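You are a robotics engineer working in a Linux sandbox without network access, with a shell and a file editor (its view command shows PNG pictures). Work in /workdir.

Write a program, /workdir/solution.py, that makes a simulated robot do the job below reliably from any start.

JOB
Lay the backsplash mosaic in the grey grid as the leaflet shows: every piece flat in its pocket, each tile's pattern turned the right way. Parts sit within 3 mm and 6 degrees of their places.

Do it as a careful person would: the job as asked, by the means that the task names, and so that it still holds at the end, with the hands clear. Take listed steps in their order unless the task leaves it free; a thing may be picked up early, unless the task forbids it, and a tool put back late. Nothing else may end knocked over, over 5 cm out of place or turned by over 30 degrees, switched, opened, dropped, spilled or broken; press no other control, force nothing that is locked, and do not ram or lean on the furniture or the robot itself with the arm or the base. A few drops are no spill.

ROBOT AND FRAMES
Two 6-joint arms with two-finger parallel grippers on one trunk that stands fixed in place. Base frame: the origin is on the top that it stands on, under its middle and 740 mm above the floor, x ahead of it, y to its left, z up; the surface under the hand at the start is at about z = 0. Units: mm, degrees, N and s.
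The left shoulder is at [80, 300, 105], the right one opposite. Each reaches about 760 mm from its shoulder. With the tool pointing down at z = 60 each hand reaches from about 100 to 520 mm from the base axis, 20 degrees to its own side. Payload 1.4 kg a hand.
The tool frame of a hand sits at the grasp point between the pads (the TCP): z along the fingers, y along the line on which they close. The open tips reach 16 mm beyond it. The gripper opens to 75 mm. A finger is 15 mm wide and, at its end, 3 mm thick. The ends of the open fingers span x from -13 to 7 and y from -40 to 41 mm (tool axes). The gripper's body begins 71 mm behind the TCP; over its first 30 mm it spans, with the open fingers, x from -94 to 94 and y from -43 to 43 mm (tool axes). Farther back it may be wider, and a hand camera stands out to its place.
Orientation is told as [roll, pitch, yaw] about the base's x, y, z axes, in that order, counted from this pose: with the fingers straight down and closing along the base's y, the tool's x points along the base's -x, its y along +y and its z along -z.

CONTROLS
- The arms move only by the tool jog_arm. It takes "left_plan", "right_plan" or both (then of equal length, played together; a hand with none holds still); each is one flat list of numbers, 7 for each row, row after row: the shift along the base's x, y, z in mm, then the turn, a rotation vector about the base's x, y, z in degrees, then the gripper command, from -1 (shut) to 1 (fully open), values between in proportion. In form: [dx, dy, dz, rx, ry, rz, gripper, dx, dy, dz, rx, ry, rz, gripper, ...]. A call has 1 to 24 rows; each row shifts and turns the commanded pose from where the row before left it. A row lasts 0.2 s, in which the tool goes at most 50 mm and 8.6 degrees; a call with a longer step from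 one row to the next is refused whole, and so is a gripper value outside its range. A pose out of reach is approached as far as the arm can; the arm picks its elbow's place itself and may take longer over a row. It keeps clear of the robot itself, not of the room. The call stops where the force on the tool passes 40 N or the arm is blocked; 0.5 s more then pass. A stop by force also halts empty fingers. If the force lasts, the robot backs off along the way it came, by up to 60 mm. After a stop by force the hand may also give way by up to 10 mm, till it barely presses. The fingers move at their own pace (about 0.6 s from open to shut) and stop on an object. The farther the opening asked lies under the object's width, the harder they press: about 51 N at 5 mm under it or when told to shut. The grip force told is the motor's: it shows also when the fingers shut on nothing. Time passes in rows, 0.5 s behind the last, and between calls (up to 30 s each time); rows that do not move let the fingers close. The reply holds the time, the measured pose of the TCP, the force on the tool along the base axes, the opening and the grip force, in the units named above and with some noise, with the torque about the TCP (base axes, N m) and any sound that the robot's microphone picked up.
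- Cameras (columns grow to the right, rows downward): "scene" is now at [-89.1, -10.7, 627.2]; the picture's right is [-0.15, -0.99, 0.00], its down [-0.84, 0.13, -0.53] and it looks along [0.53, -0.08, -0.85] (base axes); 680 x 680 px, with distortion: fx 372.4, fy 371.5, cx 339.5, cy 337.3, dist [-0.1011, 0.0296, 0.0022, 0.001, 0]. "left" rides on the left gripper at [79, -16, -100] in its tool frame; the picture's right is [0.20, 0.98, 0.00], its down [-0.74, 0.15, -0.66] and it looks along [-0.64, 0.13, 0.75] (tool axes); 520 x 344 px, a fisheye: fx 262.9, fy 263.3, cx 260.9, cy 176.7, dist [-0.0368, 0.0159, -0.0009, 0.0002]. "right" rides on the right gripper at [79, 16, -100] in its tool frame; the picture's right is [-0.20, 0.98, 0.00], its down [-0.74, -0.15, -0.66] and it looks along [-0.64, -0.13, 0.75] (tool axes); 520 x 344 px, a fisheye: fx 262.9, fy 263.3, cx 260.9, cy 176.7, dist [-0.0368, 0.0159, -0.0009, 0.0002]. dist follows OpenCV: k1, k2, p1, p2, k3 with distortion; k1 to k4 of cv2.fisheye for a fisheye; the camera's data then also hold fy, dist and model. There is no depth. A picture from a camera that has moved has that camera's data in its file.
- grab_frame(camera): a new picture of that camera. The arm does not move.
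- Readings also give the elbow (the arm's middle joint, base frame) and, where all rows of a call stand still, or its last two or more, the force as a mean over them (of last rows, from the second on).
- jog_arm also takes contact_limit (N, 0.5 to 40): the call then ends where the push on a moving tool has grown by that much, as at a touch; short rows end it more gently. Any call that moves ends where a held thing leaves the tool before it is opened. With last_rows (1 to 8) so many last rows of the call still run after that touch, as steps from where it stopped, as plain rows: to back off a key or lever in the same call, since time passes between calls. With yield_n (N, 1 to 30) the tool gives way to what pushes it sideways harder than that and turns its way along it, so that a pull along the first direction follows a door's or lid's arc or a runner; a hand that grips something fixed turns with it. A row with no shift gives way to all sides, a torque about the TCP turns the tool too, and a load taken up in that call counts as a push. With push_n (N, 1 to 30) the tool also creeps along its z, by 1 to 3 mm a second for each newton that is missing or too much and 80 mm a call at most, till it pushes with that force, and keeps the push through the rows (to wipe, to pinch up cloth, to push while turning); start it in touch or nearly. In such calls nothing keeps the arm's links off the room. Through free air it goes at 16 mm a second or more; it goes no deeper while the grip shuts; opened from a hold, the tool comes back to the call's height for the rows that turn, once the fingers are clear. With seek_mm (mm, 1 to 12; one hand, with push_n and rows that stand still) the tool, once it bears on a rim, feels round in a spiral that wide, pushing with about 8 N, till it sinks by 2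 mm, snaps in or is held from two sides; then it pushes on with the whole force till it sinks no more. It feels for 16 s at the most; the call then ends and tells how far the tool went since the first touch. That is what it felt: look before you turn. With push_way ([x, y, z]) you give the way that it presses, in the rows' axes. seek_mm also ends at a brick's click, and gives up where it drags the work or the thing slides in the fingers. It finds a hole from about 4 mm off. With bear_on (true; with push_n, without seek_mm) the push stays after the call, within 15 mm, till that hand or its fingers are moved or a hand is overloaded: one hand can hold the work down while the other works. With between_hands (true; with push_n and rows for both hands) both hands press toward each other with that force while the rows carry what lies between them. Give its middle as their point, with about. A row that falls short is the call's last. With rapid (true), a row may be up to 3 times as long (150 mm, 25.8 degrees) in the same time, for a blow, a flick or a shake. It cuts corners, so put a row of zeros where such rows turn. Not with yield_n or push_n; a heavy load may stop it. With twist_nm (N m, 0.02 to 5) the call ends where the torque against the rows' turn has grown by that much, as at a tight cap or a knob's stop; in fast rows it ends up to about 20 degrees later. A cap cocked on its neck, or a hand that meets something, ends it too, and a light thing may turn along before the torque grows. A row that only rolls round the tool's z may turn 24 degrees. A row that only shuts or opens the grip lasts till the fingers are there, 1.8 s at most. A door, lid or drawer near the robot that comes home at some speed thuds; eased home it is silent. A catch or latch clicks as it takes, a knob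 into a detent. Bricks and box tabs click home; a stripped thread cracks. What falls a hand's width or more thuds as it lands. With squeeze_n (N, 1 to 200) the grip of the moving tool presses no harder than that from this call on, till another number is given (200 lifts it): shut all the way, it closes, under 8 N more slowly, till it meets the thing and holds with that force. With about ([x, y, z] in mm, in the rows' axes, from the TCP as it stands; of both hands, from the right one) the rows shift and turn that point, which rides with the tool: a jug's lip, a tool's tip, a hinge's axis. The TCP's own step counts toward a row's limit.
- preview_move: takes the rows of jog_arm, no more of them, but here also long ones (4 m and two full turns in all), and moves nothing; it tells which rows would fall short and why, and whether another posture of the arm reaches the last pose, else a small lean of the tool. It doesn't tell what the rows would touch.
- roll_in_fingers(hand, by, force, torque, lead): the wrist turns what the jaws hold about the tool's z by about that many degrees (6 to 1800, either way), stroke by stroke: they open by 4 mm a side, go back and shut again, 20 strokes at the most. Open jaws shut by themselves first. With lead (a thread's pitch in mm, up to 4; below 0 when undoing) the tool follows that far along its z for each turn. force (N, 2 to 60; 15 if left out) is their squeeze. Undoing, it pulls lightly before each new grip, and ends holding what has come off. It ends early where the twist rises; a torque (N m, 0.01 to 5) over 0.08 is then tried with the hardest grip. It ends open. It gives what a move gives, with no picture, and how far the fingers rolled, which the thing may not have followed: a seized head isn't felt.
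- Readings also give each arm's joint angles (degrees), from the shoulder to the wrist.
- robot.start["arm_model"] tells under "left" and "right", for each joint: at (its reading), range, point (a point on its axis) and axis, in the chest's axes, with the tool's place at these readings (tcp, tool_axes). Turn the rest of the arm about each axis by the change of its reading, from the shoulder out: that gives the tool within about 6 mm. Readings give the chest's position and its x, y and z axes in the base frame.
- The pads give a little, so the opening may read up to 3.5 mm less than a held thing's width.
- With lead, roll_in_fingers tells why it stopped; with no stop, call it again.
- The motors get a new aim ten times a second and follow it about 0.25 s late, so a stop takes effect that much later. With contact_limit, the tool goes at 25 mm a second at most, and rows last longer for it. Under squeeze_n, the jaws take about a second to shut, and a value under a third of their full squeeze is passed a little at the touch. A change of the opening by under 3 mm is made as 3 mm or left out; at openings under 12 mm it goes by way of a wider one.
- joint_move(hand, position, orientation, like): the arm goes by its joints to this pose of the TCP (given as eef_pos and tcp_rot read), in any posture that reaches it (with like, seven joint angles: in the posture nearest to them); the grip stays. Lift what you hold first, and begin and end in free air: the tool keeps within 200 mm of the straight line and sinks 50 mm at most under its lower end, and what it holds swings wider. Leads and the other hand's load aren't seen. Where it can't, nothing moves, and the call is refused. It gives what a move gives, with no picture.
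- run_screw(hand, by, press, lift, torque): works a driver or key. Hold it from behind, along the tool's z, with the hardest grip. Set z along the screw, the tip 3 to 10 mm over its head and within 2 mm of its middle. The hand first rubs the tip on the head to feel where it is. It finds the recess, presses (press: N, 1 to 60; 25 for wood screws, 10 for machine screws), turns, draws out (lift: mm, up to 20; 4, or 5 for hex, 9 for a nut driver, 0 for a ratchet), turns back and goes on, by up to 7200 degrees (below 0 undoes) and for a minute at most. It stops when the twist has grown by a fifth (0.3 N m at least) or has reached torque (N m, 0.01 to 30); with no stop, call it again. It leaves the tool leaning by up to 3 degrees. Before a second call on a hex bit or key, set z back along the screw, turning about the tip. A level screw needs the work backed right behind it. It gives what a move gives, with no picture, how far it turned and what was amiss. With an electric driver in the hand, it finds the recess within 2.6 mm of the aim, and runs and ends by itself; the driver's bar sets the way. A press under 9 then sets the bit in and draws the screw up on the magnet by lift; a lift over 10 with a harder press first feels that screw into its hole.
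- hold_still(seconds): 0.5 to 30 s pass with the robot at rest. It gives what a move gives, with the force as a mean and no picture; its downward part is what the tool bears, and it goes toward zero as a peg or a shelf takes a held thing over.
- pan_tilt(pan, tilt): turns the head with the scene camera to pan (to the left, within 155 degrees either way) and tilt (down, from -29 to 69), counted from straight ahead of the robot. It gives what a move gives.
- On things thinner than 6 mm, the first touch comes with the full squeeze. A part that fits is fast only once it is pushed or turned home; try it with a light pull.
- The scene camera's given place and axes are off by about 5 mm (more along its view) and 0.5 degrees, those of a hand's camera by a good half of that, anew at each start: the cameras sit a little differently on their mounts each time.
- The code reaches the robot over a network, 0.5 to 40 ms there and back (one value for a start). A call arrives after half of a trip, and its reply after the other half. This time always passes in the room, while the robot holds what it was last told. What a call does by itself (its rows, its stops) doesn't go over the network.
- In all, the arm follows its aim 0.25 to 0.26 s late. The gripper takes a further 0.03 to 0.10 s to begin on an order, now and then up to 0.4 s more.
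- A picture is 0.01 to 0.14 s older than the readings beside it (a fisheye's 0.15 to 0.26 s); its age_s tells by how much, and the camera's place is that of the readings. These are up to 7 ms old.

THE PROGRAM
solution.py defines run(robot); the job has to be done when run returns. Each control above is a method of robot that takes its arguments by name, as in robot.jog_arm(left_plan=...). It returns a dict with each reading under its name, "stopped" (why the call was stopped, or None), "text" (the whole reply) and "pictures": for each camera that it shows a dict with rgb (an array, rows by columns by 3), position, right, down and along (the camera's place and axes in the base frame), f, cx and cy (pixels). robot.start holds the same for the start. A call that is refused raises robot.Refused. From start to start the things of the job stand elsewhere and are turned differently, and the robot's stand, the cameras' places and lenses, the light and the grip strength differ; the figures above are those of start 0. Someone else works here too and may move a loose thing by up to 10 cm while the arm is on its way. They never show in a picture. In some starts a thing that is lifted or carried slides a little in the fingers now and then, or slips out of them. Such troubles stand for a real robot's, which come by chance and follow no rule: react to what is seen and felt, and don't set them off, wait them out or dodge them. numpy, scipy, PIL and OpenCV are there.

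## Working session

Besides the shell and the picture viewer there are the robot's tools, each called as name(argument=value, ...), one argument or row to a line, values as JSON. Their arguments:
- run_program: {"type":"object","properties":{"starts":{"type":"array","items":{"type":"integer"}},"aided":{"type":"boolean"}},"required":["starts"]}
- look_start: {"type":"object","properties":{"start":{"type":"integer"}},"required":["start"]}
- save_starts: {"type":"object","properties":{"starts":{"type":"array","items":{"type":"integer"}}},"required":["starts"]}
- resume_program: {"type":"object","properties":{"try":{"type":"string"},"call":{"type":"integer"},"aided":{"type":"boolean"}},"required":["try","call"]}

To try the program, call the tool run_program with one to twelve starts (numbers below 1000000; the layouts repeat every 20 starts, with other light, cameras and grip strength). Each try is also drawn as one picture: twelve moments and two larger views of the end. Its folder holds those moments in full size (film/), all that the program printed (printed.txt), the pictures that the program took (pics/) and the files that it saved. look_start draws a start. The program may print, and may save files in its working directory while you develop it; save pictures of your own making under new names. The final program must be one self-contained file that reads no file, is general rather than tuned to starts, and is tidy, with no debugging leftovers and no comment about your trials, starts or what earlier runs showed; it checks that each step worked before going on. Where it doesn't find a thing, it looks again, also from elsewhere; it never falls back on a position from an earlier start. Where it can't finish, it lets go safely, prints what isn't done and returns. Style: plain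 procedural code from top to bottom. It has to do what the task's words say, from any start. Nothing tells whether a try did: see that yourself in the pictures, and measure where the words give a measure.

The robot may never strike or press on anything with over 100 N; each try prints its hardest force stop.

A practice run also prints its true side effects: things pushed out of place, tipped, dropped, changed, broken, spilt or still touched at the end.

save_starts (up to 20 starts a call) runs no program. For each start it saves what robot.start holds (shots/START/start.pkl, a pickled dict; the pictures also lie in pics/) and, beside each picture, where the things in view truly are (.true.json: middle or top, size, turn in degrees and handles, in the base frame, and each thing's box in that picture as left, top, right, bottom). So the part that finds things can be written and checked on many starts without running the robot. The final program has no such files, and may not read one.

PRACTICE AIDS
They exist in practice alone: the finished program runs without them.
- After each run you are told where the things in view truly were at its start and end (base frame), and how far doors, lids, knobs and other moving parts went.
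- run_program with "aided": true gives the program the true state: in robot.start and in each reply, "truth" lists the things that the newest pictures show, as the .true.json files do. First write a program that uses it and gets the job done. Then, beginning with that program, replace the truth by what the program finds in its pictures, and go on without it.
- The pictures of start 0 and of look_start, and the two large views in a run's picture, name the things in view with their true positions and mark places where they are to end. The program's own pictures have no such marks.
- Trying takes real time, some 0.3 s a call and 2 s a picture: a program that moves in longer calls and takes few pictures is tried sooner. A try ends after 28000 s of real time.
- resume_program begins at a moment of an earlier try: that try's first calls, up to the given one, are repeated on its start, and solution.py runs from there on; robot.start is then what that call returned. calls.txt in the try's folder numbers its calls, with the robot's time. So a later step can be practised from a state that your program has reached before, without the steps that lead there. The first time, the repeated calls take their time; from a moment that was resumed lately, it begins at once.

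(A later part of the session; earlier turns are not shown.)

```bash
cd /workdir && wc -l src/*.py dev/*.py && cat src/a_base.py src/b_vision.py
```

```text
  218 src/a_base.py
  229 src/b_vision.py
  285 src/c_arm.py
  339 src/d_job.py
   22 dev/an1.py
   25 dev/an10.py
   33 dev/an11.py
   46 dev/an12.py
    7 dev/an2.py
   18 dev/an3.py
   27 dev/an4.py
   11 dev/an5.py
   17 dev/an6.py
   22 dev/an7.py
   24 dev/an8.py
   13 dev/an9.py
   48 dev/ba.py
    7 dev/build.py
   30 dev/debug_head.py
   56 dev/fing.py
   35 dev/kin.py
   34 dev/kin0.py
   14 dev/lib.py
   14 dev/sheet.py
   18 dev/show.py
   10 dev/t1.py
   25 dev/t2.py
    9 dev/t3.py
   22 dev/t4.py
    9 dev/t5.py
  143 dev/vis.py
   25 dev/vis0.py
 1835 total
"""Lay the backsplash mosaic of the leaflet in the grey grid.

The head camera finds the grid and the pieces. Each arm is then calibrated on the grid with its hand
camera, and every piece is picked, lowered into its pocket and checked under that camera.
Poses are 4 x 4 matrices in the base frame; units are mm and degrees.
"""
from functools import lru_cache

import cv2
import numpy as np
from scipy.fft import irfft2, next_fast_len, rfft2
from scipy.optimize import linear_sum_assignment
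from scipy.spatial.transform import Rotation

# The things of the job. A piece's frame lies in the middle of its top face, the grid's on its floor.
TILES = ('blue', 'yellow', 'green', 'red')
STRIPS = ('long', 'short')
SIZE = {'long': (204, 16, 15), 'short': (152, 16, 15), 'corner': (16, 16, 19),
        **{kind: (48, 48, 10) for kind in TILES}}
BEVEL = {'long': 0.65, 'short': 0.65, 'corner': 0.4, **{kind: 0.3 for kind in TILES}}
SYMMETRY = {'grid': 180, 'long': 180, 'short': 180, 'corner': 90, **{kind: 360 for kind in TILES}}
COLOUR = {'blue': (45, 80, 160), 'yellow': (215, 165, 45), 'green': (50, 135, 90), 'red': (175, 55, 50),
          'long': (220, 218, 205), 'short': (220, 218, 205), 'corner': (45, 45, 48),
          'grid': (115, 130, 145), 'white': (225, 225, 215), 'wood': (180, 158, 115)}
SIDE_LIGHT = (0.64, 0.59, 0.48)
BOARD, STAND, FLOOR, RIM = 12.0, 19.0, 16.0, 21.0
GRID_INSIDE, GRID_OUTSIDE = (99.0, 125.1), (105.8, 131.9)

# The leaflet's steps: kind, place in the grid and turn of each piece.
STEPS = (
    (('blue', 52, 78, 180), ('yellow', 52, 26, 180), ('yellow', 52, -26, 90), ('blue', 52, -78, 90)),
    (('green', 0, 78, 0), ('red', 0, 26, 180), ('red', 0, -26, 0), ('green', 0, -78, 180)),
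    (('blue', -52, 78, -90), ('yellow', -52, 26, -90), ('yellow', -52, -26, 0), ('blue', -52, -78, 0)),
    (('short', 0, 114, 0), ('short', 0, -114, 0), ('long', 88, 0, 90), ('long', -88, 0, 90)),
    (('corner', 88, 114, 0), ('corner', 88, -114, 0), ('corner', -88, 114, 0), ('corner', -88, -114, 0)),
)

# The hand, in tool axes. A finger's points are x, distance outward from its pad, and z.
DOWN = np.diag([-1.0, 1.0, -1.0])
OPEN = 75.0
FINGER_EDGES = (((6.02, 2.92, 16), (6.54, 7.42, -11.71), 1), ((6.54, 7.42, -11.71), (6.64, 21.13, -45), 1),
                ((-6.89, 0, 16), (-47.9, 0, -40), -1), ((6.02, 0, 16), (-6.89, 0, 16), -1))
FINGER_PARTS = (((6, 0, 16), (6, 3, 16), (-7, 0, 16), (-7, 3, 16),
                 (7, 0, -12), (7, 7.5, -12), (-27, 0, -12), (-27, 6, -12)),
                ((7, 0, -12), (7, 7.5, -12), (-27, 0, -12), (-27, 6, -12), (7, 0, -48), (7, 26, -48),
                 (-52, 0, -48), (7, 0, -75), (7, 26, -75), (-52, 0, -75)))
HAND_CORNERS = [(x, side * y, z) for side in (-1, 1)
                for x, y, z in ((94, 43, -71), (-94, 43, -71), (105, 40, -115), (-94, 43, -101), (0, 60, -45))]
TIP = (-0.4, 0, 16)
JOINTS = [0, 1, 3, 4, 5, 6]
LAG = np.array([0.07, 0.22, 0.1, 0.33, 0.4, 0.55])  # by how much friction holds each joint back

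# The leaflet leans behind the grid: distance of its foot from the grid's middle, and its run per height.
LEAFLET_FOOT, LEAFLET_SLOPE = 191, 0.57


# ---------------------------------------------------------------- geometry

def pose_of(place=(0, 0, 0), turn=(0, 0, 0)):
    """The pose with this place and this rotation vector."""
    pose = np.eye(4)
    pose[:3, :3] = Rotation.from_rotvec(np.radians(turn)).as_matrix()
    pose[:3, 3] = place
    return pose


def pose_with_axes(place, axes):
    return pose_of(place, Rotation.from_matrix(np.transpose(axes)).as_rotvec(degrees=True))


def level_pose(place, yaw):
    return pose_of(place, (0, 0, yaw))


def inverse(pose):
    return np.linalg.inv(pose)


def apply(pose, points):
    return np.asarray(points, float) @ pose[:3, :3].T + pose[:3, 3]


def difference(a, b):
    """Shift and rotation vector that lead from pose b to pose a."""
    turn = Rotation.from_matrix(a[:3, :3] @ b[:3, :3].T).as_rotvec()
    return np.r_[a[:3, 3] - b[:3, 3], np.degrees(turn)]


def motion_about(pivot, change):
    """The motion that shifts the pivot by change[:3] and turns about it by change[3:]."""
    motion = pose_of(turn=change[3:])
    motion[:3, 3] = pivot + change[:3] - motion[:3, :3] @ pivot
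    return motion


def raised(pose, height):
    return pose_of((0, 0, height)) @ pose


def yaw_of(pose):
    return np.degrees(np.arctan2(pose[1, 0], pose[0, 0]))


def tilt_of(pose):
    return np.degrees(np.arccos(np.clip(pose[2, 2], -1, 1)))


def wrapped(angle, period=360):
    return (angle + period / 2) % period - period / 2


def unit(vectors):
    return vectors / (np.linalg.norm(vectors, axis=-1, keepdims=True) + 1e-12)


def spread(*sigmas):
    return np.diag(np.square(sigmas, dtype=float))


# ---------------------------------------------------------------- what the things look like

def is_white(kind, x, y):
    """Where a tile's pattern is white."""
    if kind == 'blue':
        return np.abs(np.hypot(x - 24, y - 24) - 26.15) < 9.75
    if kind == 'red':
        return np.abs(np.hypot(x, y - 24) - 13.7) < 7.1
    if kind == 'yellow':
        return x + y > 6.05
    if kind == 'green':
        return (np.abs(x) < 20.1) & (y < 20 - 1.25 * np.abs(x)) & (y > 4.05 - 1.205 * np.abs(x))
    return np.zeros(np.shape(x), bool)


@lru_cache(None)
def blocks(kind):
    """The boxes that a thing is made of, as lowest and highest corner."""
    if kind != 'grid':
        x, y, z = np.array(SIZE[kind]) * (0.5, 0.5, 1) - BEVEL[kind]
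        return [(np.array([-x, -y, -z]), np.array([x, y, 0]))]
    (ix, iy), (ox, oy), rim = GRID_INSIDE, GRID_OUTSIDE, RIM - FLOOR
    corners = [((-ox, -oy, BOARD - FLOOR), (ox, oy, 0))]
    for s in (-1, 1):
        corners += [((s * ix, -oy, 0), (s * ox, oy, rim)), ((-ix, s * iy, 0), (ix, s * oy, rim))]
    return [(np.minimum(a, b), np.maximum(a, b)) for a, b in corners]


def line(a, b, trust=1.0, margin=2.0, spacing=2.2):
    """Samples along an edge: point, direction and how far the edge can be trusted."""
    a, b = np.array(a, float), np.array(b, float)
    length, way = np.linalg.norm(b - a), unit(b - a)
    along = np.linspace(margin, length - margin, max(3, int(length / spacing)))
    return np.c_[a + along[:, None] * way, np.tile(np.r_[way, trust], (len(along), 1))]


def rectangle(x, y, z, trust=1.0, spacing=2.2):
    corners = [(x, y, z), (-x, y, z), (-x, -y, z), (x, -y, z)]
    return [line(corners[i - 1], corners[i], trust, spacing=spacing) for i in range(4)]


def arc(x, y, radius, first, last, count):
    a = np.radians(np.linspace(first, last, count))
    return np.c_[x + radius * np.cos(a), y + radius * np.sin(a), 0 * a, -np.sin(a), np.cos(a), 0 * a, 1 + 0 * a]


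@lru_cache(None)
def outline(kind):
    """Samples of all the edges of a thing. Edges at its foot lie in shadow and are trusted less."""
    if kind == 'grid':
        rim = RIM - FLOOR
        return np.vstack(rectangle(*GRID_OUTSIDE, rim, 1, 4) + rectangle(*GRID_INSIDE, rim, 1, 4)
                         + rectangle(*GRID_OUTSIDE, BOARD - FLOOR, 0.1, 4) + rectangle(*GRID_INSIDE, 0, 0.1, 4))
    (_, _, foot), (x, y, _) = blocks(kind)[0]
    spacing = 1.5 if kind == 'corner' else 2.2
    edges = rectangle(x, y, 0, 1, spacing) + rectangle(x, y, foot, 0.15, spacing)
    edges += [line((i * x, j * y, foot), (i * x, j * y, 0), 0.4, 2, spacing) for i in (-1, 1) for j in (-1, 1)]
    if kind == 'blue':
        edges += [arc(24, 24, 16.4, 188, 262, 10), arc(24, 24, 35.9, 184, 266, 22)]
    if kind == 'red':
        edges += [arc(0, 24, 6.6, 195, 345, 10), arc(0, 24, 20.8, 186, 354, 28)]
    if kind == 'yellow':
        edges += [line((-17.95, 24, 0), (24, -17.95, 0), margin=4)]
    if kind == 'green':
        for side in (-20.1, 20.1):
            edges += [line((0, 20, 0), (side, -5.1, 0)), line((0, 4.05, 0), (side, -20.2, 0), margin=3),
                      line((side, -5.1, 0), (side, -20.2, 0), margin=3)]
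    return np.vstack(edges)


def trace(eye, rays, things):
    """For each ray from the eye: the index of the thing that it meets (or -1), the colour and the distance."""
    who, far = np.full(len(rays), -1), np.full(len(rays), 1e9)
    colour = np.tile(np.array(COLOUR['wood'], float), (len(rays), 1))
    for index, thing in enumerate(things):
        kind, back = thing['kind'], inverse(thing['pose'])
        origin, ways = apply(back, eye), rays @ back[:3, :3].T
        near = np.flatnonzero(origin @ origin - (ways @ origin) ** 2 < np.sum(np.square(blocks(kind)[0][0])) + 99)
        ways = np.where(np.abs(ways[near]) < 1e-9, 1e-9, ways[near])
        for low, high in blocks(kind) if len(near) else ():
            t1, t2 = (low - origin) / ways, (high - origin) / ways
            entries = np.minimum(t1, t2)
            t = entries.max(1)
            hit = (t < np.maximum(t1, t2).min(1)) & (t > 0) & (t < far[near])
            face, point = entries[hit].argmax(1), origin + ways[hit] * t[hit, None]
            shade = np.where(face[:, None] == 2, 1, 0.6 if kind == 'grid' else SIDE_LIGHT) * COLOUR[kind]
            shade[(face == 2) & (point[:, 2] > -1) & is_white(kind, point[:, 0], point[:, 1])] = COLOUR['white']
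            who[near[hit]], colour[near[hit]], far[near[hit]] = index, shade, t[hit]
    return who, colour, far


def heights_under(points, things):
    """Height of the highest of the things, or of the board, at each point."""
    eye = np.r_[points[:, :2].mean(0), 1e4]
    rays = unit(points - eye)
    far = trace(eye, rays, things)[2]
    return np.maximum(eye[2] + far * rays[:, 2], BOARD)


# ---------------------------------------------------------------- pictures

def view_of(picture):
    """A picture with the pose that its camera reports and a map of the pixels that can be used."""
    pose = pose_with_axes(picture['position'], [picture['right'], picture['down'], picture['along']])
    image = picture['rgb'].astype(np.float32)
    return dict(picture, pose=pose, image=image, clear=np.ones(image.shape[:2], np.uint8))


def project(view, points):
    """Pixels of points of the base frame. Points far outside the view land off the picture."""
    x, y, z = np.moveaxis(apply(inverse(view['pose']), points), -1, 0)
    k, off_axis = view['dist'], np.hypot(x, y) + 1e-9
    if view['model'] == 'fisheye':
        angle = np.minimum(np.arctan2(off_axis, z), 1.5)
        scale = angle * np.polyval([k[3], k[2], k[1], k[0], 1], angle ** 2) / off_axis
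        u, v = x * scale, y * scale
    else:
        z = np.maximum(z, off_axis / 2)
        x, y = x / z, y / z
        r2 = x * x + y * y
        scale = np.polyval([k[4], k[1], k[0], 1], r2)
        u = x * scale + 2 * k[2] * x * y + k[3] * (r2 + 2 * x * x)
        v = y * scale + 2 * k[3] * x * y + k[2] * (r2 + 2 * y * y)
    return np.stack([view['f'] * u + view['cx'], view['fy'] * v + view['cy']], -1)


def sample(image, pixels, method=cv2.INTER_LINEAR):
    return cv2.remap(image, pixels.astype(np.float32), None, method)


def disc(radius):
    return cv2.getStructuringElement(cv2.MORPH_ELLIPSE, (2 * radius + 1, 2 * radius + 1))


def mask_hand(view, mount, gap):
    """Strike the fingers, the gripper and the fisheye's dark corners from the usable pixels."""
    hidden = np.zeros_like(view['clear'])
    for side in (-1, 1):
        for part in FINGER_PARTS:
            points = (np.array(part) + (0, gap / 2, 0)) * (1, side, 1)
            points = ((points[:, None] + points[None]) / 2).reshape(-1, 3)
            pixels = project(dict(view, pose=mount), points).round().astype(np.int32)
            cv2.fillConvexPoly(hidden, cv2.convexHull(pixels), 1)
    rows, columns = np.indices(hidden.shape)
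    hidden[(np.hypot(columns - view['cx'], rows - view['cy']) > view['f']) | (rows > view['cy'] + 105)] = 1
    hidden[:1], hidden[:, :1], hidden[:, -1:] = 1, 1, 1
    view['clear'] = 1 - cv2.dilate(hidden, disc(3))


def tones(colours):
    """Brightness and two hues on a log scale, where light and colour cast only add a constant."""
    mix = np.array([[0.2, 0.2, 0.2], [1, -1, 0], [0.35, 0.35, -0.7]])
    return (np.log(np.maximum(colours, 0) + 15) @ mix.T).astype(np.float32)


def search(view, kind, centre, radius):
    """Level poses near the centre at which the picture looks like a thing of this kind: (score, pose), best first."""
    size = 2 * np.array(GRID_OUTSIDE) if kind == 'grid' else SIZE[kind][:2]
    length, eye = np.hypot(*size), view['pose'][:3, 3]
    step = {'grid': 5, 'long': 3, 'short': 3, 'corner': 1.5}.get(kind, 2)
    margin, reach = 4 if kind != 'corner' else 5, int(radius / step)
    half = int((length / 2 + 15) / step) + margin

    def plane(n):
        return np.asarray(centre) + step * np.moveaxis(np.mgrid[-n:n + 1, -n:n + 1, 0:1], 0, -1)[:, :, 0]

    def spectrum(a):
        return rfft2(a.astype(np.float32), shape, axes=(0, 1))

    def sums(product):
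        return irfft2(product, shape, axes=(0, 1))[:2 * reach + 1, :2 * reach + 1]

    pixels = project(view, plane(half + reach))
    shape = (next_fast_len(len(pixels), True),) * 2
    blur = max(0.3, 0.4 * step * view['f'] / np.linalg.norm(eye - centre))
    image = tones(sample(cv2.GaussianBlur(view['image'], None, blur), pixels))
    clear = sample(view['clear'], pixels, cv2.INTER_NEAREST)
    f_clear, f_image = spectrum(clear), spectrum(clear[..., None] * image)
    f_square = spectrum(clear * (image ** 2).sum(2))
    rays = unit(plane(half) - eye).reshape(-1, 3)
    yaws = np.arange(0, SYMMETRY[kind], 15 if length < 100 else 3) - 90
    # A strip is told from one of the other length by its ends.
    stress = 1 + 3 * (kind in STRIPS) * (np.linalg.norm(plane(half) - centre, axis=2) > length / 2 - 20)
    scores = []
    for yaw in yaws:
        who, colour, _ = trace(eye, rays, [dict(kind=kind, pose=level_pose(centre, yaw))])
        body = (who == 0).astype(np.uint8).reshape(2 * half + 1, -1)
        weight = stress * (body + cv2.dilate(body, disc(margin)))
        model = tones(cv2.GaussianBlur(colour.reshape(*body.shape, 3), None, 0.6))
        f_weight, f_model = spectrum(weight).conj(), spectrum(weight[..., None] * model).conj()
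        count = np.maximum(sums(f_clear * f_weight), 1)
        seen, expected = sums(f_image * f_weight[..., None]), sums(f_clear[..., None] * f_model)
        both = sums((f_image * f_model).sum(2)) - (seen * expected).sum(2) / count
        in_image = sums(f_square * f_weight) - (seen ** 2).sum(2) / count
        in_model = sums(f_clear * spectrum(weight * (model ** 2).sum(2)).conj()) - (expected ** 2).sum(2) / count
        in_model = np.maximum(in_model, 0.1)
        scale = np.sqrt(np.maximum(in_image, 0.15 * in_model) * in_model)
        scores.append(both / scale * np.clip(count / weight.sum() / 0.3 - 1, 0, 1))
    best, turn = np.max(scores, 0).astype(np.float32), yaws[np.argmax(scores, 0)]
    peaks = np.argwhere((best >= cv2.dilate(best, disc(3))) & (best > 0.35))
    found = [(float(best[i, j]), level_pose(plane(reach)[i, j], turn[i, j])) for i, j in peaks]
    return sorted(found, key=lambda match: -match[0])[:6]


def edge_pixels(view, points, ways, across):
    """Pixels of edge samples, and the edges' normals in the picture on the side of 'across'."""
    pixels = project(view, points)
    tangent = unit(project(view, points + 0.2 * ways) - pixels)
    normal = np.c_[-tangent[:, 1], tangent[:, 0]]
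    return pixels, normal * np.sign(((project(view, points + 0.2 * across) - pixels) * normal).sum(1))[:, None]


def visible_edges(view, things, chosen):
    """The edge samples of the chosen things that show in the picture and have no other edge next to them."""
    parts = []
    for index in chosen:
        samples, pose = outline(things[index]['kind']), things[index]['pose']
        parts.append(np.c_[apply(pose, samples[:, :3]), samples[:, 3:6] @ pose[:3, :3].T,
                           samples[:, 6] * (0.3 if index and len(chosen) > 1 else 1), np.full(len(samples), index)])
    samples = np.vstack(parts)
    samples = samples[sample(view['clear'], project(view, samples[None, :, :3]), cv2.INTER_NEAREST)[0] > 0]
    if len(samples) == 0:
        return dict(points=samples)
    points, ways, trust, owner = samples[:, :3], samples[:, 3:6], samples[:, 6], samples[:, 7]
    eye = view['pose'][:3, 3]
    rays, distance = unit(points - eye), np.linalg.norm(points - eye, axis=1)
    across = np.cross(rays, ways)
    beside = rays + np.array([-2.5, -0.15, 0.15, 2.5])[:, None, None] / view['f'] * unit(across)
    who, colour, far = (a.reshape(4, len(rays), *a.shape[1:]) for a in trace(eye, unit(beside).reshape(-1, 3), things))
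    keep = (((who[1:3] == owner) & (np.abs(far[1:3] - distance) < 2.5)).any(0)
            & (np.abs(colour[[0, 3]] - colour[[1, 2]]).sum(2) < 12).all(0)
            & (np.linalg.norm(colour[2] - colour[1], axis=1) > 40) & (np.linalg.norm(across, axis=1) > 0.25))
    pixels, normal = edge_pixels(view, points[keep], ways[keep], unit(across[keep]))
    return dict(points=points[keep], pixels=pixels, normal=normal, trust=trust[keep], owner=owner[keep],
                before=colour[1][keep], after=colour[2][keep])


def measure_edges(view, edges, reach):
    """How far along its normal each edge lies from where it is expected, in pixels, and how strong it is."""
    def slope(profile):
        return (profile[:, 4:] + profile[:, 3:-1] - profile[:, 1:-3] - profile[:, :-4]) / 2

    steps, normal = np.arange(-reach - 2, reach + 2.1, 0.5), edges['normal']
    pixels = edges['pixels'][:, None] + steps[:, None] * normal[:, None]
    tangent = np.c_[-normal[:, 1], normal[:, 0]][:, None]
    profile = np.mean([sample(view['image'], pixels + t * tangent, cv2.INTER_CUBIC) for t in (-1.2, 0, 1.2)], 0)
    profile, steps, rows = np.maximum(profile, 0), steps[2:-2], np.arange(len(normal))
    before, after = edges['before'], edges['after']
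    change = unit(after) - unit(before)
    plain = (np.linalg.norm(change, axis=1) < 0.16) | (np.maximum(before[:, 2], after[:, 2]) > 200)
    change[plain] = (after - before)[plain] * (0.6, 0.8, 1)
    score = (slope(profile) * unit(change)[:, None]).sum(2)
    inner = score[:, 2:-2]
    peaks = np.where((inner >= score[:, 1:-3]) & (inner > score[:, 3:-1]) & (inner > 3), inner, 0)
    at = np.argmax(peaks * np.exp(-0.5 * (steps[2:-2] / (reach + 0.5)) ** 2), axis=1)
    strength = peaks[rows, at]

    # Blur acts on the light itself, so the exact place is taken with the gamma undone.
    light = slope((profile / 255) ** 2.2)
    light = (light * unit(light[rows, at + 2])[:, None]).sum(2)
    at = at + 1 + np.argmax([light[rows, at + k] for k in (1, 2, 3)], axis=0)
    a, b, c = light[rows, at - 1], light[rows, at], light[rows, at + 1]
    return steps[at] + np.clip(0.25 * (a - c) / np.minimum(a - 2 * b + c, -1e-9), -0.75, 0.75), strength


def align(view, edges_after, pivot, covariance, reaches, start=np.zeros(6)):
    """The motion about the pivot that brings a model's edges onto those of the picture.

    edges_after(motion) gives the model's edge samples; the covariance tells how far it may be expected to move.
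    Gives the motion, its remaining covariance and the share of the edges that were found, or None.
    """
    x, prior = np.array(start, float), np.linalg.inv(covariance)
    for reach in reaches:
        edges = edges_after(motion_about(pivot, x))
        points = edges['points']
        if len(points) < 12:
            return None
        offset, strength = measure_edges(view, edges, reach)
        moved = project(view, points + 0.1 * np.eye(3)[:, None]) - edges['pixels']
        gradient = (moved * edges['normal']).sum(2).T / 0.1
        design = np.c_[gradient, np.radians(np.cross(points - pivot - x[:3], gradient))]
        # Neighbouring samples share their errors, hence the large variance of a single one.
        certainty = edges['trust'] / (0.8 ** 2 + (10 / (strength + 1e-3)) ** 2)
        change = np.zeros(6)
        for width in np.geomspace(reach, max(0.6, reach / 4), 5):
            weight = certainty / (1 + ((offset - design @ change) / width) ** 2) ** 2
            information = design.T @ (design * weight[:, None]) + prior
            change = np.linalg.solve(information, design.T @ (weight * offset) - prior @ x)
        x = x + change
    found = (np.abs(offset - design @ change) < 1) & (strength > 0)
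    return dict(motion=motion_about(pivot, x), covariance=np.linalg.inv(information), count=int(found.sum()),
                edges=dict(edges, offset=offset, rest=offset - design @ change, strength=strength), x=x,  # DEBUG
                share=np.average(found, weights=edges['trust']))


def align_things(view, things, chosen, pivot, covariance, reaches, start=np.zeros(6)):
    """Align the chosen things as one rigid group, while the others only hide and back them."""
    def edges_after(motion):
        moved = [dict(t, pose=motion @ t['pose']) if i in chosen else t for i, t in enumerate(things)]
        return visible_edges(view, moved, chosen)

    return align(view, edges_after, pivot, covariance, reaches, start)


def find_mount(view, nominal):
    """The camera's true pose on the hand, from the outline of the open fingers, or None."""
    view = dict(view, pose=nominal)
    parts = []
    for side in (-1, 1):
        for a, b, outward in FINGER_EDGES:
            a, b = (np.array([a, b]) + (0, OPEN / 2, 0)) * (1, side, 1)
            samples = line(a, b, 0.3 if a[2] - b[2] > 50 else 1)
            parts.append(np.c_[samples, np.tile((0, side * outward, 0), (len(samples), 1))])
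        samples = line((6.02, side * OPEN / 2, 16), (6.02, side * (OPEN / 2 + 2.92), 16), margin=0.95)
        parts.append(np.c_[samples, np.tile((0, 0, 1), (len(samples), 1))])
    samples = np.vstack(parts)

    def edges_after(motion):
        points = apply(motion, samples[:, :3])
        pixels, normal = edge_pixels(view, points, samples[:, 3:6], samples[:, 7:])
        return dict(points=points, pixels=pixels, normal=normal, trust=samples[:, 6],
                    before=np.full(points.shape, 40.0), after=np.full(points.shape, 210.0))

    fit = align(view, edges_after, nominal[:3, 3], spread(3, 3, 3, 0.2, 0.2, 0.2), (20, 14, 8, 5, 3, 2, 2))
    note('mount', view, fit)  # DEBUG
    return inverse(fit['motion']) @ nominal if fit and fit['share'] > 0.6 else None
```

```bash
cd /workdir && cat src/c_arm.py
```

```text
# ---------------------------------------------------------------- the arms

def make_arm(start, name):
    """An arm's state. Its errors are: 7 links by 6, sag and slack of 6 joints, and 6 that hold only locally."""
    model, chest = start['arm_model'][name], np.array(start['chest position'])
    home = pose_with_axes(chest + model['tcp'], model['tool_axes'])
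    axes = unit(np.array(model['axis'])[JOINTS])
    sigmas = np.r_[8, 8, 8, 1.5, 1.5, 1.5, np.tile([2, 2, 2, 1.5, 1.5, 1.5], 6), [1] * 6, [0.06] * 6, [0] * 6]
    arm = dict(name=name, side=1 if name == 'left' else -1, home=home, axes=axes,
               points=np.vstack([chest + np.array(model['point'])[JOINTS], home[:3, 3]]),
               at=np.array(model['at'])[JOINTS], limits=np.array(model['range'])[JOINTS],
               senses=np.sign([axes[0, 2], -axes[5] @ home[:3, 2]]), covariance=spread(*sigmas),
               play=np.zeros(6), bias=np.zeros(6), opening=OPEN, held=None, mount=None, parked=False)
    arm['limits'][2, 0] += 12
    set_errors(arm, np.r_[np.zeros(48), [0.08] * 6, np.zeros(6)])
    take_readings(arm, start)
    arm['aim'] = arm['q_seen'] = arm['q']
    return arm


def set_errors(arm, errors):
    links = errors[:42].reshape(7, 6) + np.outer(np.arange(7) == 6, errors[54:])
    arm['errors'], arm['links'] = errors, [motion_about(p, e) for p, e in zip(arm['points'], links)]


def chain(arm, q, links=(np.eye(4),) * 7):
    """The tool's pose at these joint angles, and how it changes with the joints and with the links' errors."""
    turns = Rotation.from_rotvec(arm['axes'] * np.radians(q - arm['at'])[:, None]).as_matrix()
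    joints = np.tile(np.eye(4), (6, 1, 1))
    joints[:, :3, :3] = turns
    joints[:, :3, 3] = arm['points'][:6] - np.einsum('kij,kj->ki', turns, arm['points'][:6])
    frames = [links[0]]
    for joint, link in zip(joints, links[1:]):
        frames.append(frames[-1] @ joint @ link)
    pose, frames = frames[-1] @ arm['home'], np.array(frames)
    axes = frames[:, :3, :3].transpose(0, 2, 1)
    levers = pose[:3, 3] - np.einsum('kij,kj->ki', frames[:, :3, :3], arm['points']) - frames[:, :3, 3]
    by_links = np.zeros((7, 6, 6))
    by_links[:, :3, :3] = by_links[:, 3:, 3:] = axes
    by_links[:, 3:, :3] = np.radians(np.cross(axes, levers[:, None]))
    by_joints = np.einsum('kij,ki->jk', by_links[:6, 3:], arm['axes'])
    return pose, by_joints, by_links.reshape(42, 6).T


def true_chain(arm, q, play=np.zeros(6)):
    """Like chain, for the arm as calibrated; the last part is how the pose changes with all the errors."""
    load, errors = chain(arm, q)[1][2] / 5, arm['errors']
    pose, by_joints, by_links = chain(arm, q + errors[42:48] * load - errors[48:54] * play, arm['links'])
    return pose, by_joints, np.c_[by_links, by_joints * load, -by_joints * play, by_links[:, 36:]]


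def tool_pose(arm):
    return true_chain(arm, arm['q'], arm['play'])[0]


def solve(arm, goal, q=None, model=true_chain):
    """The joint angles for a pose of the tool, or None."""
    if q is None:
        x, y = goal[:2, 3] - arm['points'][0, :2]
        bearing = np.degrees(np.arctan2(y, x))
        roll = wrapped(np.degrees(np.arctan2(-goal[0, 1], goal[1, 1])) - bearing)
        q = np.array([bearing * arm['senses'][0], 25, 80, 70, 90, roll * arm['senses'][1]])
    for _ in range(15):
        pose, by_joints, _ = model(arm, q)
        error = difference(goal, pose)
        if np.abs(error).max() < 0.01:
            return q
        step = np.linalg.solve(by_joints.T @ by_joints + 1e-4 * np.eye(6), by_joints.T @ error)
        q = q + step * min(1, 25 / np.abs(step).max())
    return None


def take_readings(arm, reply):
    """Note where the arm stands. The pose is told more finely than the joint angles, so they are taken from it."""
    name = arm['name']
    pose = pose_of(reply[name + '_eef_pos'])
    pose[:3, :3] = Rotation.from_euler('xyz', reply[name + '_tcp_rot'], degrees=True).as_matrix() @ DOWN
    coarse = np.array(reply[name + '_joint angles'])[JOINTS]
    fine = solve(arm, pose, coarse, chain)
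    arm['q'], arm['gap'] = coarse if fine is None else fine, reply[name + '_finger_gap']


def rows_through(arm, aims):
    """The rows of a jog that lead from the arm's present aim through these joint angles."""
    poses = [chain(arm, q)[0] for q in [arm['aim']] + list(aims)]
    grip = 2 * arm['opening'] / OPEN - 1
    return [[*map(float, difference(b, a)), float(grip)] for a, b in zip(poses, poses[1:])]


def jog(job, arm, aims, rest):
    """Command these joint angles and rest for some rows. False if the arm was stopped or fell short."""
    aims = list(aims) + [aims[-1]] * rest
    for first in range(0, len(aims), 24):
        part = aims[first:first + 24]
        reply = job['robot'].jog_arm(**{arm['name'] + '_plan': sum(rows_through(arm, part), [])})
        before = arm['q']
        take_readings(arm, reply)
        arrived = not reply['stopped'] and np.abs(part[-1] - arm['q']).max() < 4
        print('   STOP', reply['stopped'], part[-1] - arm['q']) if not arrived else 0  # DEBUG
        arm['force'] = reply[arm['name'] + '_ft_force']  # DEBUG
        # The slack in each joint lies to the side that the joint last came from.
        for q in part if arrived else ():
            follower = np.clip(before, q - 1.5 * LAG, q + 1.5 * LAG)
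            arm['play'], before = np.clip(arm['play'] + (follower - before) / 0.1, -1, 1), follower
        arm['play'] = np.clip(arm['play'] + (arm['q'] - before) / 0.3, -1, 1)
        arm['aim'], arm['parked'] = part[-1] if arrived else arm['q'], False
        if not arrived:
            break
    if arm['held']:
        arm['held']['pose'] = tool_pose(arm) @ inverse(arm['held']['grip'])
    return arrived


def corners_of(kind):
    """A piece's four lower corners, in its own frame."""
    return np.array([(i / 2, j / 2, -1) for i in (-1, 1) for j in (-1, 1)]) * SIZE[kind]


def intrusion(job, tool, held=None):
    """How far the hand and its load reach into the room that is kept free before the leaflet."""
    points = np.vstack([HAND_CORNERS, apply(inverse(held['grip']), corners_of(held['kind'])) if held else TIP])
    x, _, z = apply(inverse(job['things'][0]['pose']) @ tool, points).T
    return np.max(x - LEAFLET_SLOPE * z) - LEAFLET_FOOT + 8


def route(job, arm, goal):
    """Joint angles, row by row, that swing the tool round the arm's foot to the goal; None if there are none."""
    here, end, foot = tool_pose(arm), solve(arm, goal), np.r_[arm['points'][0, :2], 0]
    if end is None:
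        return None
    swing = (end - arm['q'])[[0, 5]] @ arm['senses']
    rest = difference(pose_of(turn=(0, 0, -swing)) @ goal, here)[3:]
    polar = [np.array([np.arctan2(p[1], p[0]), np.hypot(p[0], p[1]), p[2]]) for p in (here[:3, 3] - foot, goal[:3, 3] - foot)]
    span = max(np.linalg.norm(goal[:3, 3] - here[:3, 3]) / 18, (abs(swing) + np.linalg.norm(rest)) / 5)
    count, path = int(np.ceil(span + 0.7)), [arm['q']]
    for share in np.arange(1, count) / count:
        share -= 0.07 * np.sin(2 * np.pi * share)
        angle, radius, height = polar[0] + share * (polar[1] - polar[0])
        pose = pose_of(turn=(0, 0, share * swing)) @ pose_of(turn=share * rest) @ here
        pose[:3, 3] = foot + (radius * np.cos(angle), radius * np.sin(angle), height)
        pose[0, 3] -= np.clip(intrusion(job, pose, arm['held']), 0, 12 * min(len(path), count - len(path)))
        q = solve(arm, pose, path[-1])
        path.append(path[-1] + (end - path[-1]) / (count + 1 - len(path)) if q is None else q)
    path = path[1:] + [end]
    return list(np.clip(path, arm['limits'][:, 0] + 1, arm['limits'][:, 1] - 1))


def move(job, arm, goal, opening=None, rest=0):
    """Take the tool to a pose, to within a millimetre or two."""
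    path = route(job, arm, goal)
    if path is None:
        return False
    arm['opening'] = arm['opening'] if opening is None else opening
    last_leg = path[-1] - ([arm['q']] * 3 + path)[-4]
    lead = arm['bias'] * 0.5 + np.clip(last_leg / 0.3, -1, 1) * LAG
    return jog(job, arm, [q + lead for q in path], rest)


def settle(job, arm, goal, within=0.45):
    """Come down onto a pose close by. The joints always come from the same side, so friction always costs the same."""
    q = solve(arm, goal, arm['q'])
    if q is None:
        return False
    by_joints = chain(arm, q)[1]
    up = np.linalg.solve(by_joints, (0, 0, 4, 0, 0, 0))
    way = -np.sign(up)
    # The foot and the wrist come from opposite sides, so that the tool hardly strays sideways.
    way[[0, 4, 5]] = 1, -np.sign(by_joints[:3, 0] @ by_joints[:3, 4]), 1
    back = -way * np.maximum(np.abs(up), 2 * LAG + 0.2)
    for attempt in range(4):
        aim = q + way * (LAG + arm['errors'][48:54]) + arm['bias']
        if not jog(job, arm, [aim + share * back for share in (1, 1, 0.6, 0.25, 0)], 2):
            return False
        arm['play'] = way
        error = difference(goal, tool_pose(arm))
        print('      settle', error, arm['bias']) if VERBOSE else 0  # DEBUG
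        arm['bias'] = np.clip(arm['bias'] + 0.6 * np.linalg.solve(by_joints, error), -0.8, 0.8)
        if np.abs(error / (1, 1, 1.4, 0.8, 0.8, 0.8)).max() < within * (1 + 0.15 * attempt):
            break
    return True


def set_fingers(job, arm, opening):
    arm['opening'] = opening
    return jog(job, arm, [arm['aim']], 2)


def pointing_down(place, yaw, lean=0):
    """A pose of the tool. With a positive lean the fingers point ahead, to the camera's side."""
    pose = level_pose(place, yaw) @ pose_of(turn=(0, lean, 0))
    pose[:3, :3] = pose[:3, :3] @ DOWN
    return pose


def rise(job, arm, height):
    """Lift the tool straight up to at least this height."""
    here = tool_pose(arm)
    return here[2, 3] > height - 3 or move(job, arm, raised(here, height - here[2, 3]))


def park(job, arm):
    """Swing the arm out to its own side, clear of the work and of the head's view."""
    if not arm['parked']:
        rise(job, arm, 100)
        yaw = 110 * arm['side']
        place = apply(level_pose(arm['points'][0] * (1, 1, 0), yaw), (300, 0, 170))
        arm['parked'] = move(job, arm, pointing_down(place, yaw, -20), OPEN)


def look(job, arm, reaches=(5, 3, 2)):
    """A picture of the hand's camera, after which the arm's calibration is renewed on what shows of the grid."""
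    view = view_of(job['robot'].grab_frame(camera=arm['name'])['pictures'][arm['name']])
    job['shots'] = view['number'] = job.get('shots', 0) + 1  # DEBUG
    mask_hand(view, arm['mount'], arm['gap'])
    view['located'] = recalibrate(job, arm, view, reaches)
    return view


def recalibrate(job, arm, view, reaches, start=np.zeros(6)):
    """One step of a Kalman filter on the arm's errors. Sets the view's pose; False if the grid wasn't made out."""
    kept = np.r_[np.ones(54), [0.9 * np.exp(-np.abs(arm['q'] - arm['q_seen']).max() / 8)] * 6]
    set_errors(arm, arm['errors'] * kept)
    fresh = np.r_[np.zeros(54), [0.7] * 3, [0.15] * 3] * np.sqrt(1 - kept ** 2)
    arm['covariance'], arm['q_seen'] = arm['covariance'] * np.outer(kept, kept) + spread(*fresh), arm['q']
    pose, _, by_errors = true_chain(arm, arm['q'], arm['play'])
    view['pose'], things = pose @ arm['mount'], job['things']
    expected = by_errors @ arm['covariance'] @ by_errors.T
    fixed = [i for i, thing in enumerate(things) if i == 0 or thing['pocket']]
    fit = align_things(view, things, fixed, pose[:3, 3], expected, reaches, start)
    located = bool(fit) and fit['share'] > 0.5 and fit['count'] > 50
    note('grid', view, fit, job, arm)  # DEBUG
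    if located:
        gain = arm['covariance'] @ by_errors.T @ np.linalg.inv(expected)
        arm['covariance'] = arm['covariance'] - gain @ (expected - fit['covariance']) @ gain.T
        for _ in range(3):
            set_errors(arm, arm['errors'] + gain @ difference(inverse(fit['motion']) @ pose, tool_pose(arm)))
        view['pose'] = tool_pose(arm) @ arm['mount']
    if arm['held']:
        arm['held']['pose'] = tool_pose(arm) @ inverse(arm['held']['grip'])
    return located


def calibrate(job, arm):
    """Look at the grid from several sides; find the camera's place on the hand and the arm's errors."""
    grid, side, name = job['things'][0]['pose'], arm['side'], arm['name']
    stations = ((0, 20, 115, 0, -10), (-30, 70, 90, -45, -5), (20, 90, 95, -90, -15), (50, 40, 85, 10, -15),
                (-50, 0, 80, -20, 0), (-10, 60, 100, 40, -5), (0, 100, 110, -60, -20), (-40, 100, 100, 0, -10))
    shots = []
    for x, y, z, yaw, lean in stations:
        place = apply(grid, (x, side * y, 0)) * (1, 1, 0) + (0, 0, z)
        poses = [pointing_down(place + (0, side * out, 0), side * yaw, lean) for out in range(0, 151, 30)]
        poses = [pose for pose in poses if strain(job, arm, pose) < 12]
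        if poses and len(shots) < 6 and move(job, arm, poses[0], OPEN, 3):
            view = view_of(job['robot'].grab_frame(camera=name)['pictures'][name])
            job['shots'] = view['number'] = job.get('shots', 0) + 1  # DEBUG
            shots.append((view, arm['q'], arm['play']))
    if not shots:
        return False
    view, q, _ = shots[0]
    nominal = inverse(chain(arm, q)[0]) @ view['pose']
    steady = dict(view, image=np.median([shot[0]['image'] for shot in shots], axis=0))
    mounts = (find_mount(picture, nominal) for picture in [steady] + [shot[0] for shot in shots])
    arm['mount'] = next((mount for mount in mounts if mount is not None), nominal)
    starts = [np.zeros(6)] + [np.r_[x, y, 0, 0, 0, 0] for x in (-12, 12) for y in (-12, 12)]
    done, now = [], (arm['q'], arm['play'])
    for index in list(range(len(shots))) * 2:
        view, arm['q'], arm['play'] = shots[index]
        mask_hand(view, arm['mount'], OPEN)
        reaches = (40, 30, 20, 10, 5, 3, 2) if not done else (16, 10, 5, 3, 2)
        if index not in done and any(recalibrate(job, arm, view, reaches, start) for start in starts):
            done.append(index)
    arm['q'], arm['play'] = now
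    print('calibrated', name, done, len(shots), difference(arm['mount'], nominal))  # DEBUG
    return len(done) >= 3


def strain(job, arm, tool):
    """How awkward a pose of the tool is for the arm: infinite if it is out of reach or too near the leaflet."""
    q = solve(arm, tool) if intrusion(job, tool) < 0 and np.linalg.norm(tool[:2, 3] - arm['points'][0, :2]) < 600 else None
    if q is None:
        return np.inf
    room = np.minimum(q - arm['limits'][:, 0], arm['limits'][:, 1] - q)
    return np.sum((np.array([10, 10, 30, 6, 10, 10]) / room) ** 2) if room.min() > 3 else np.inf
```

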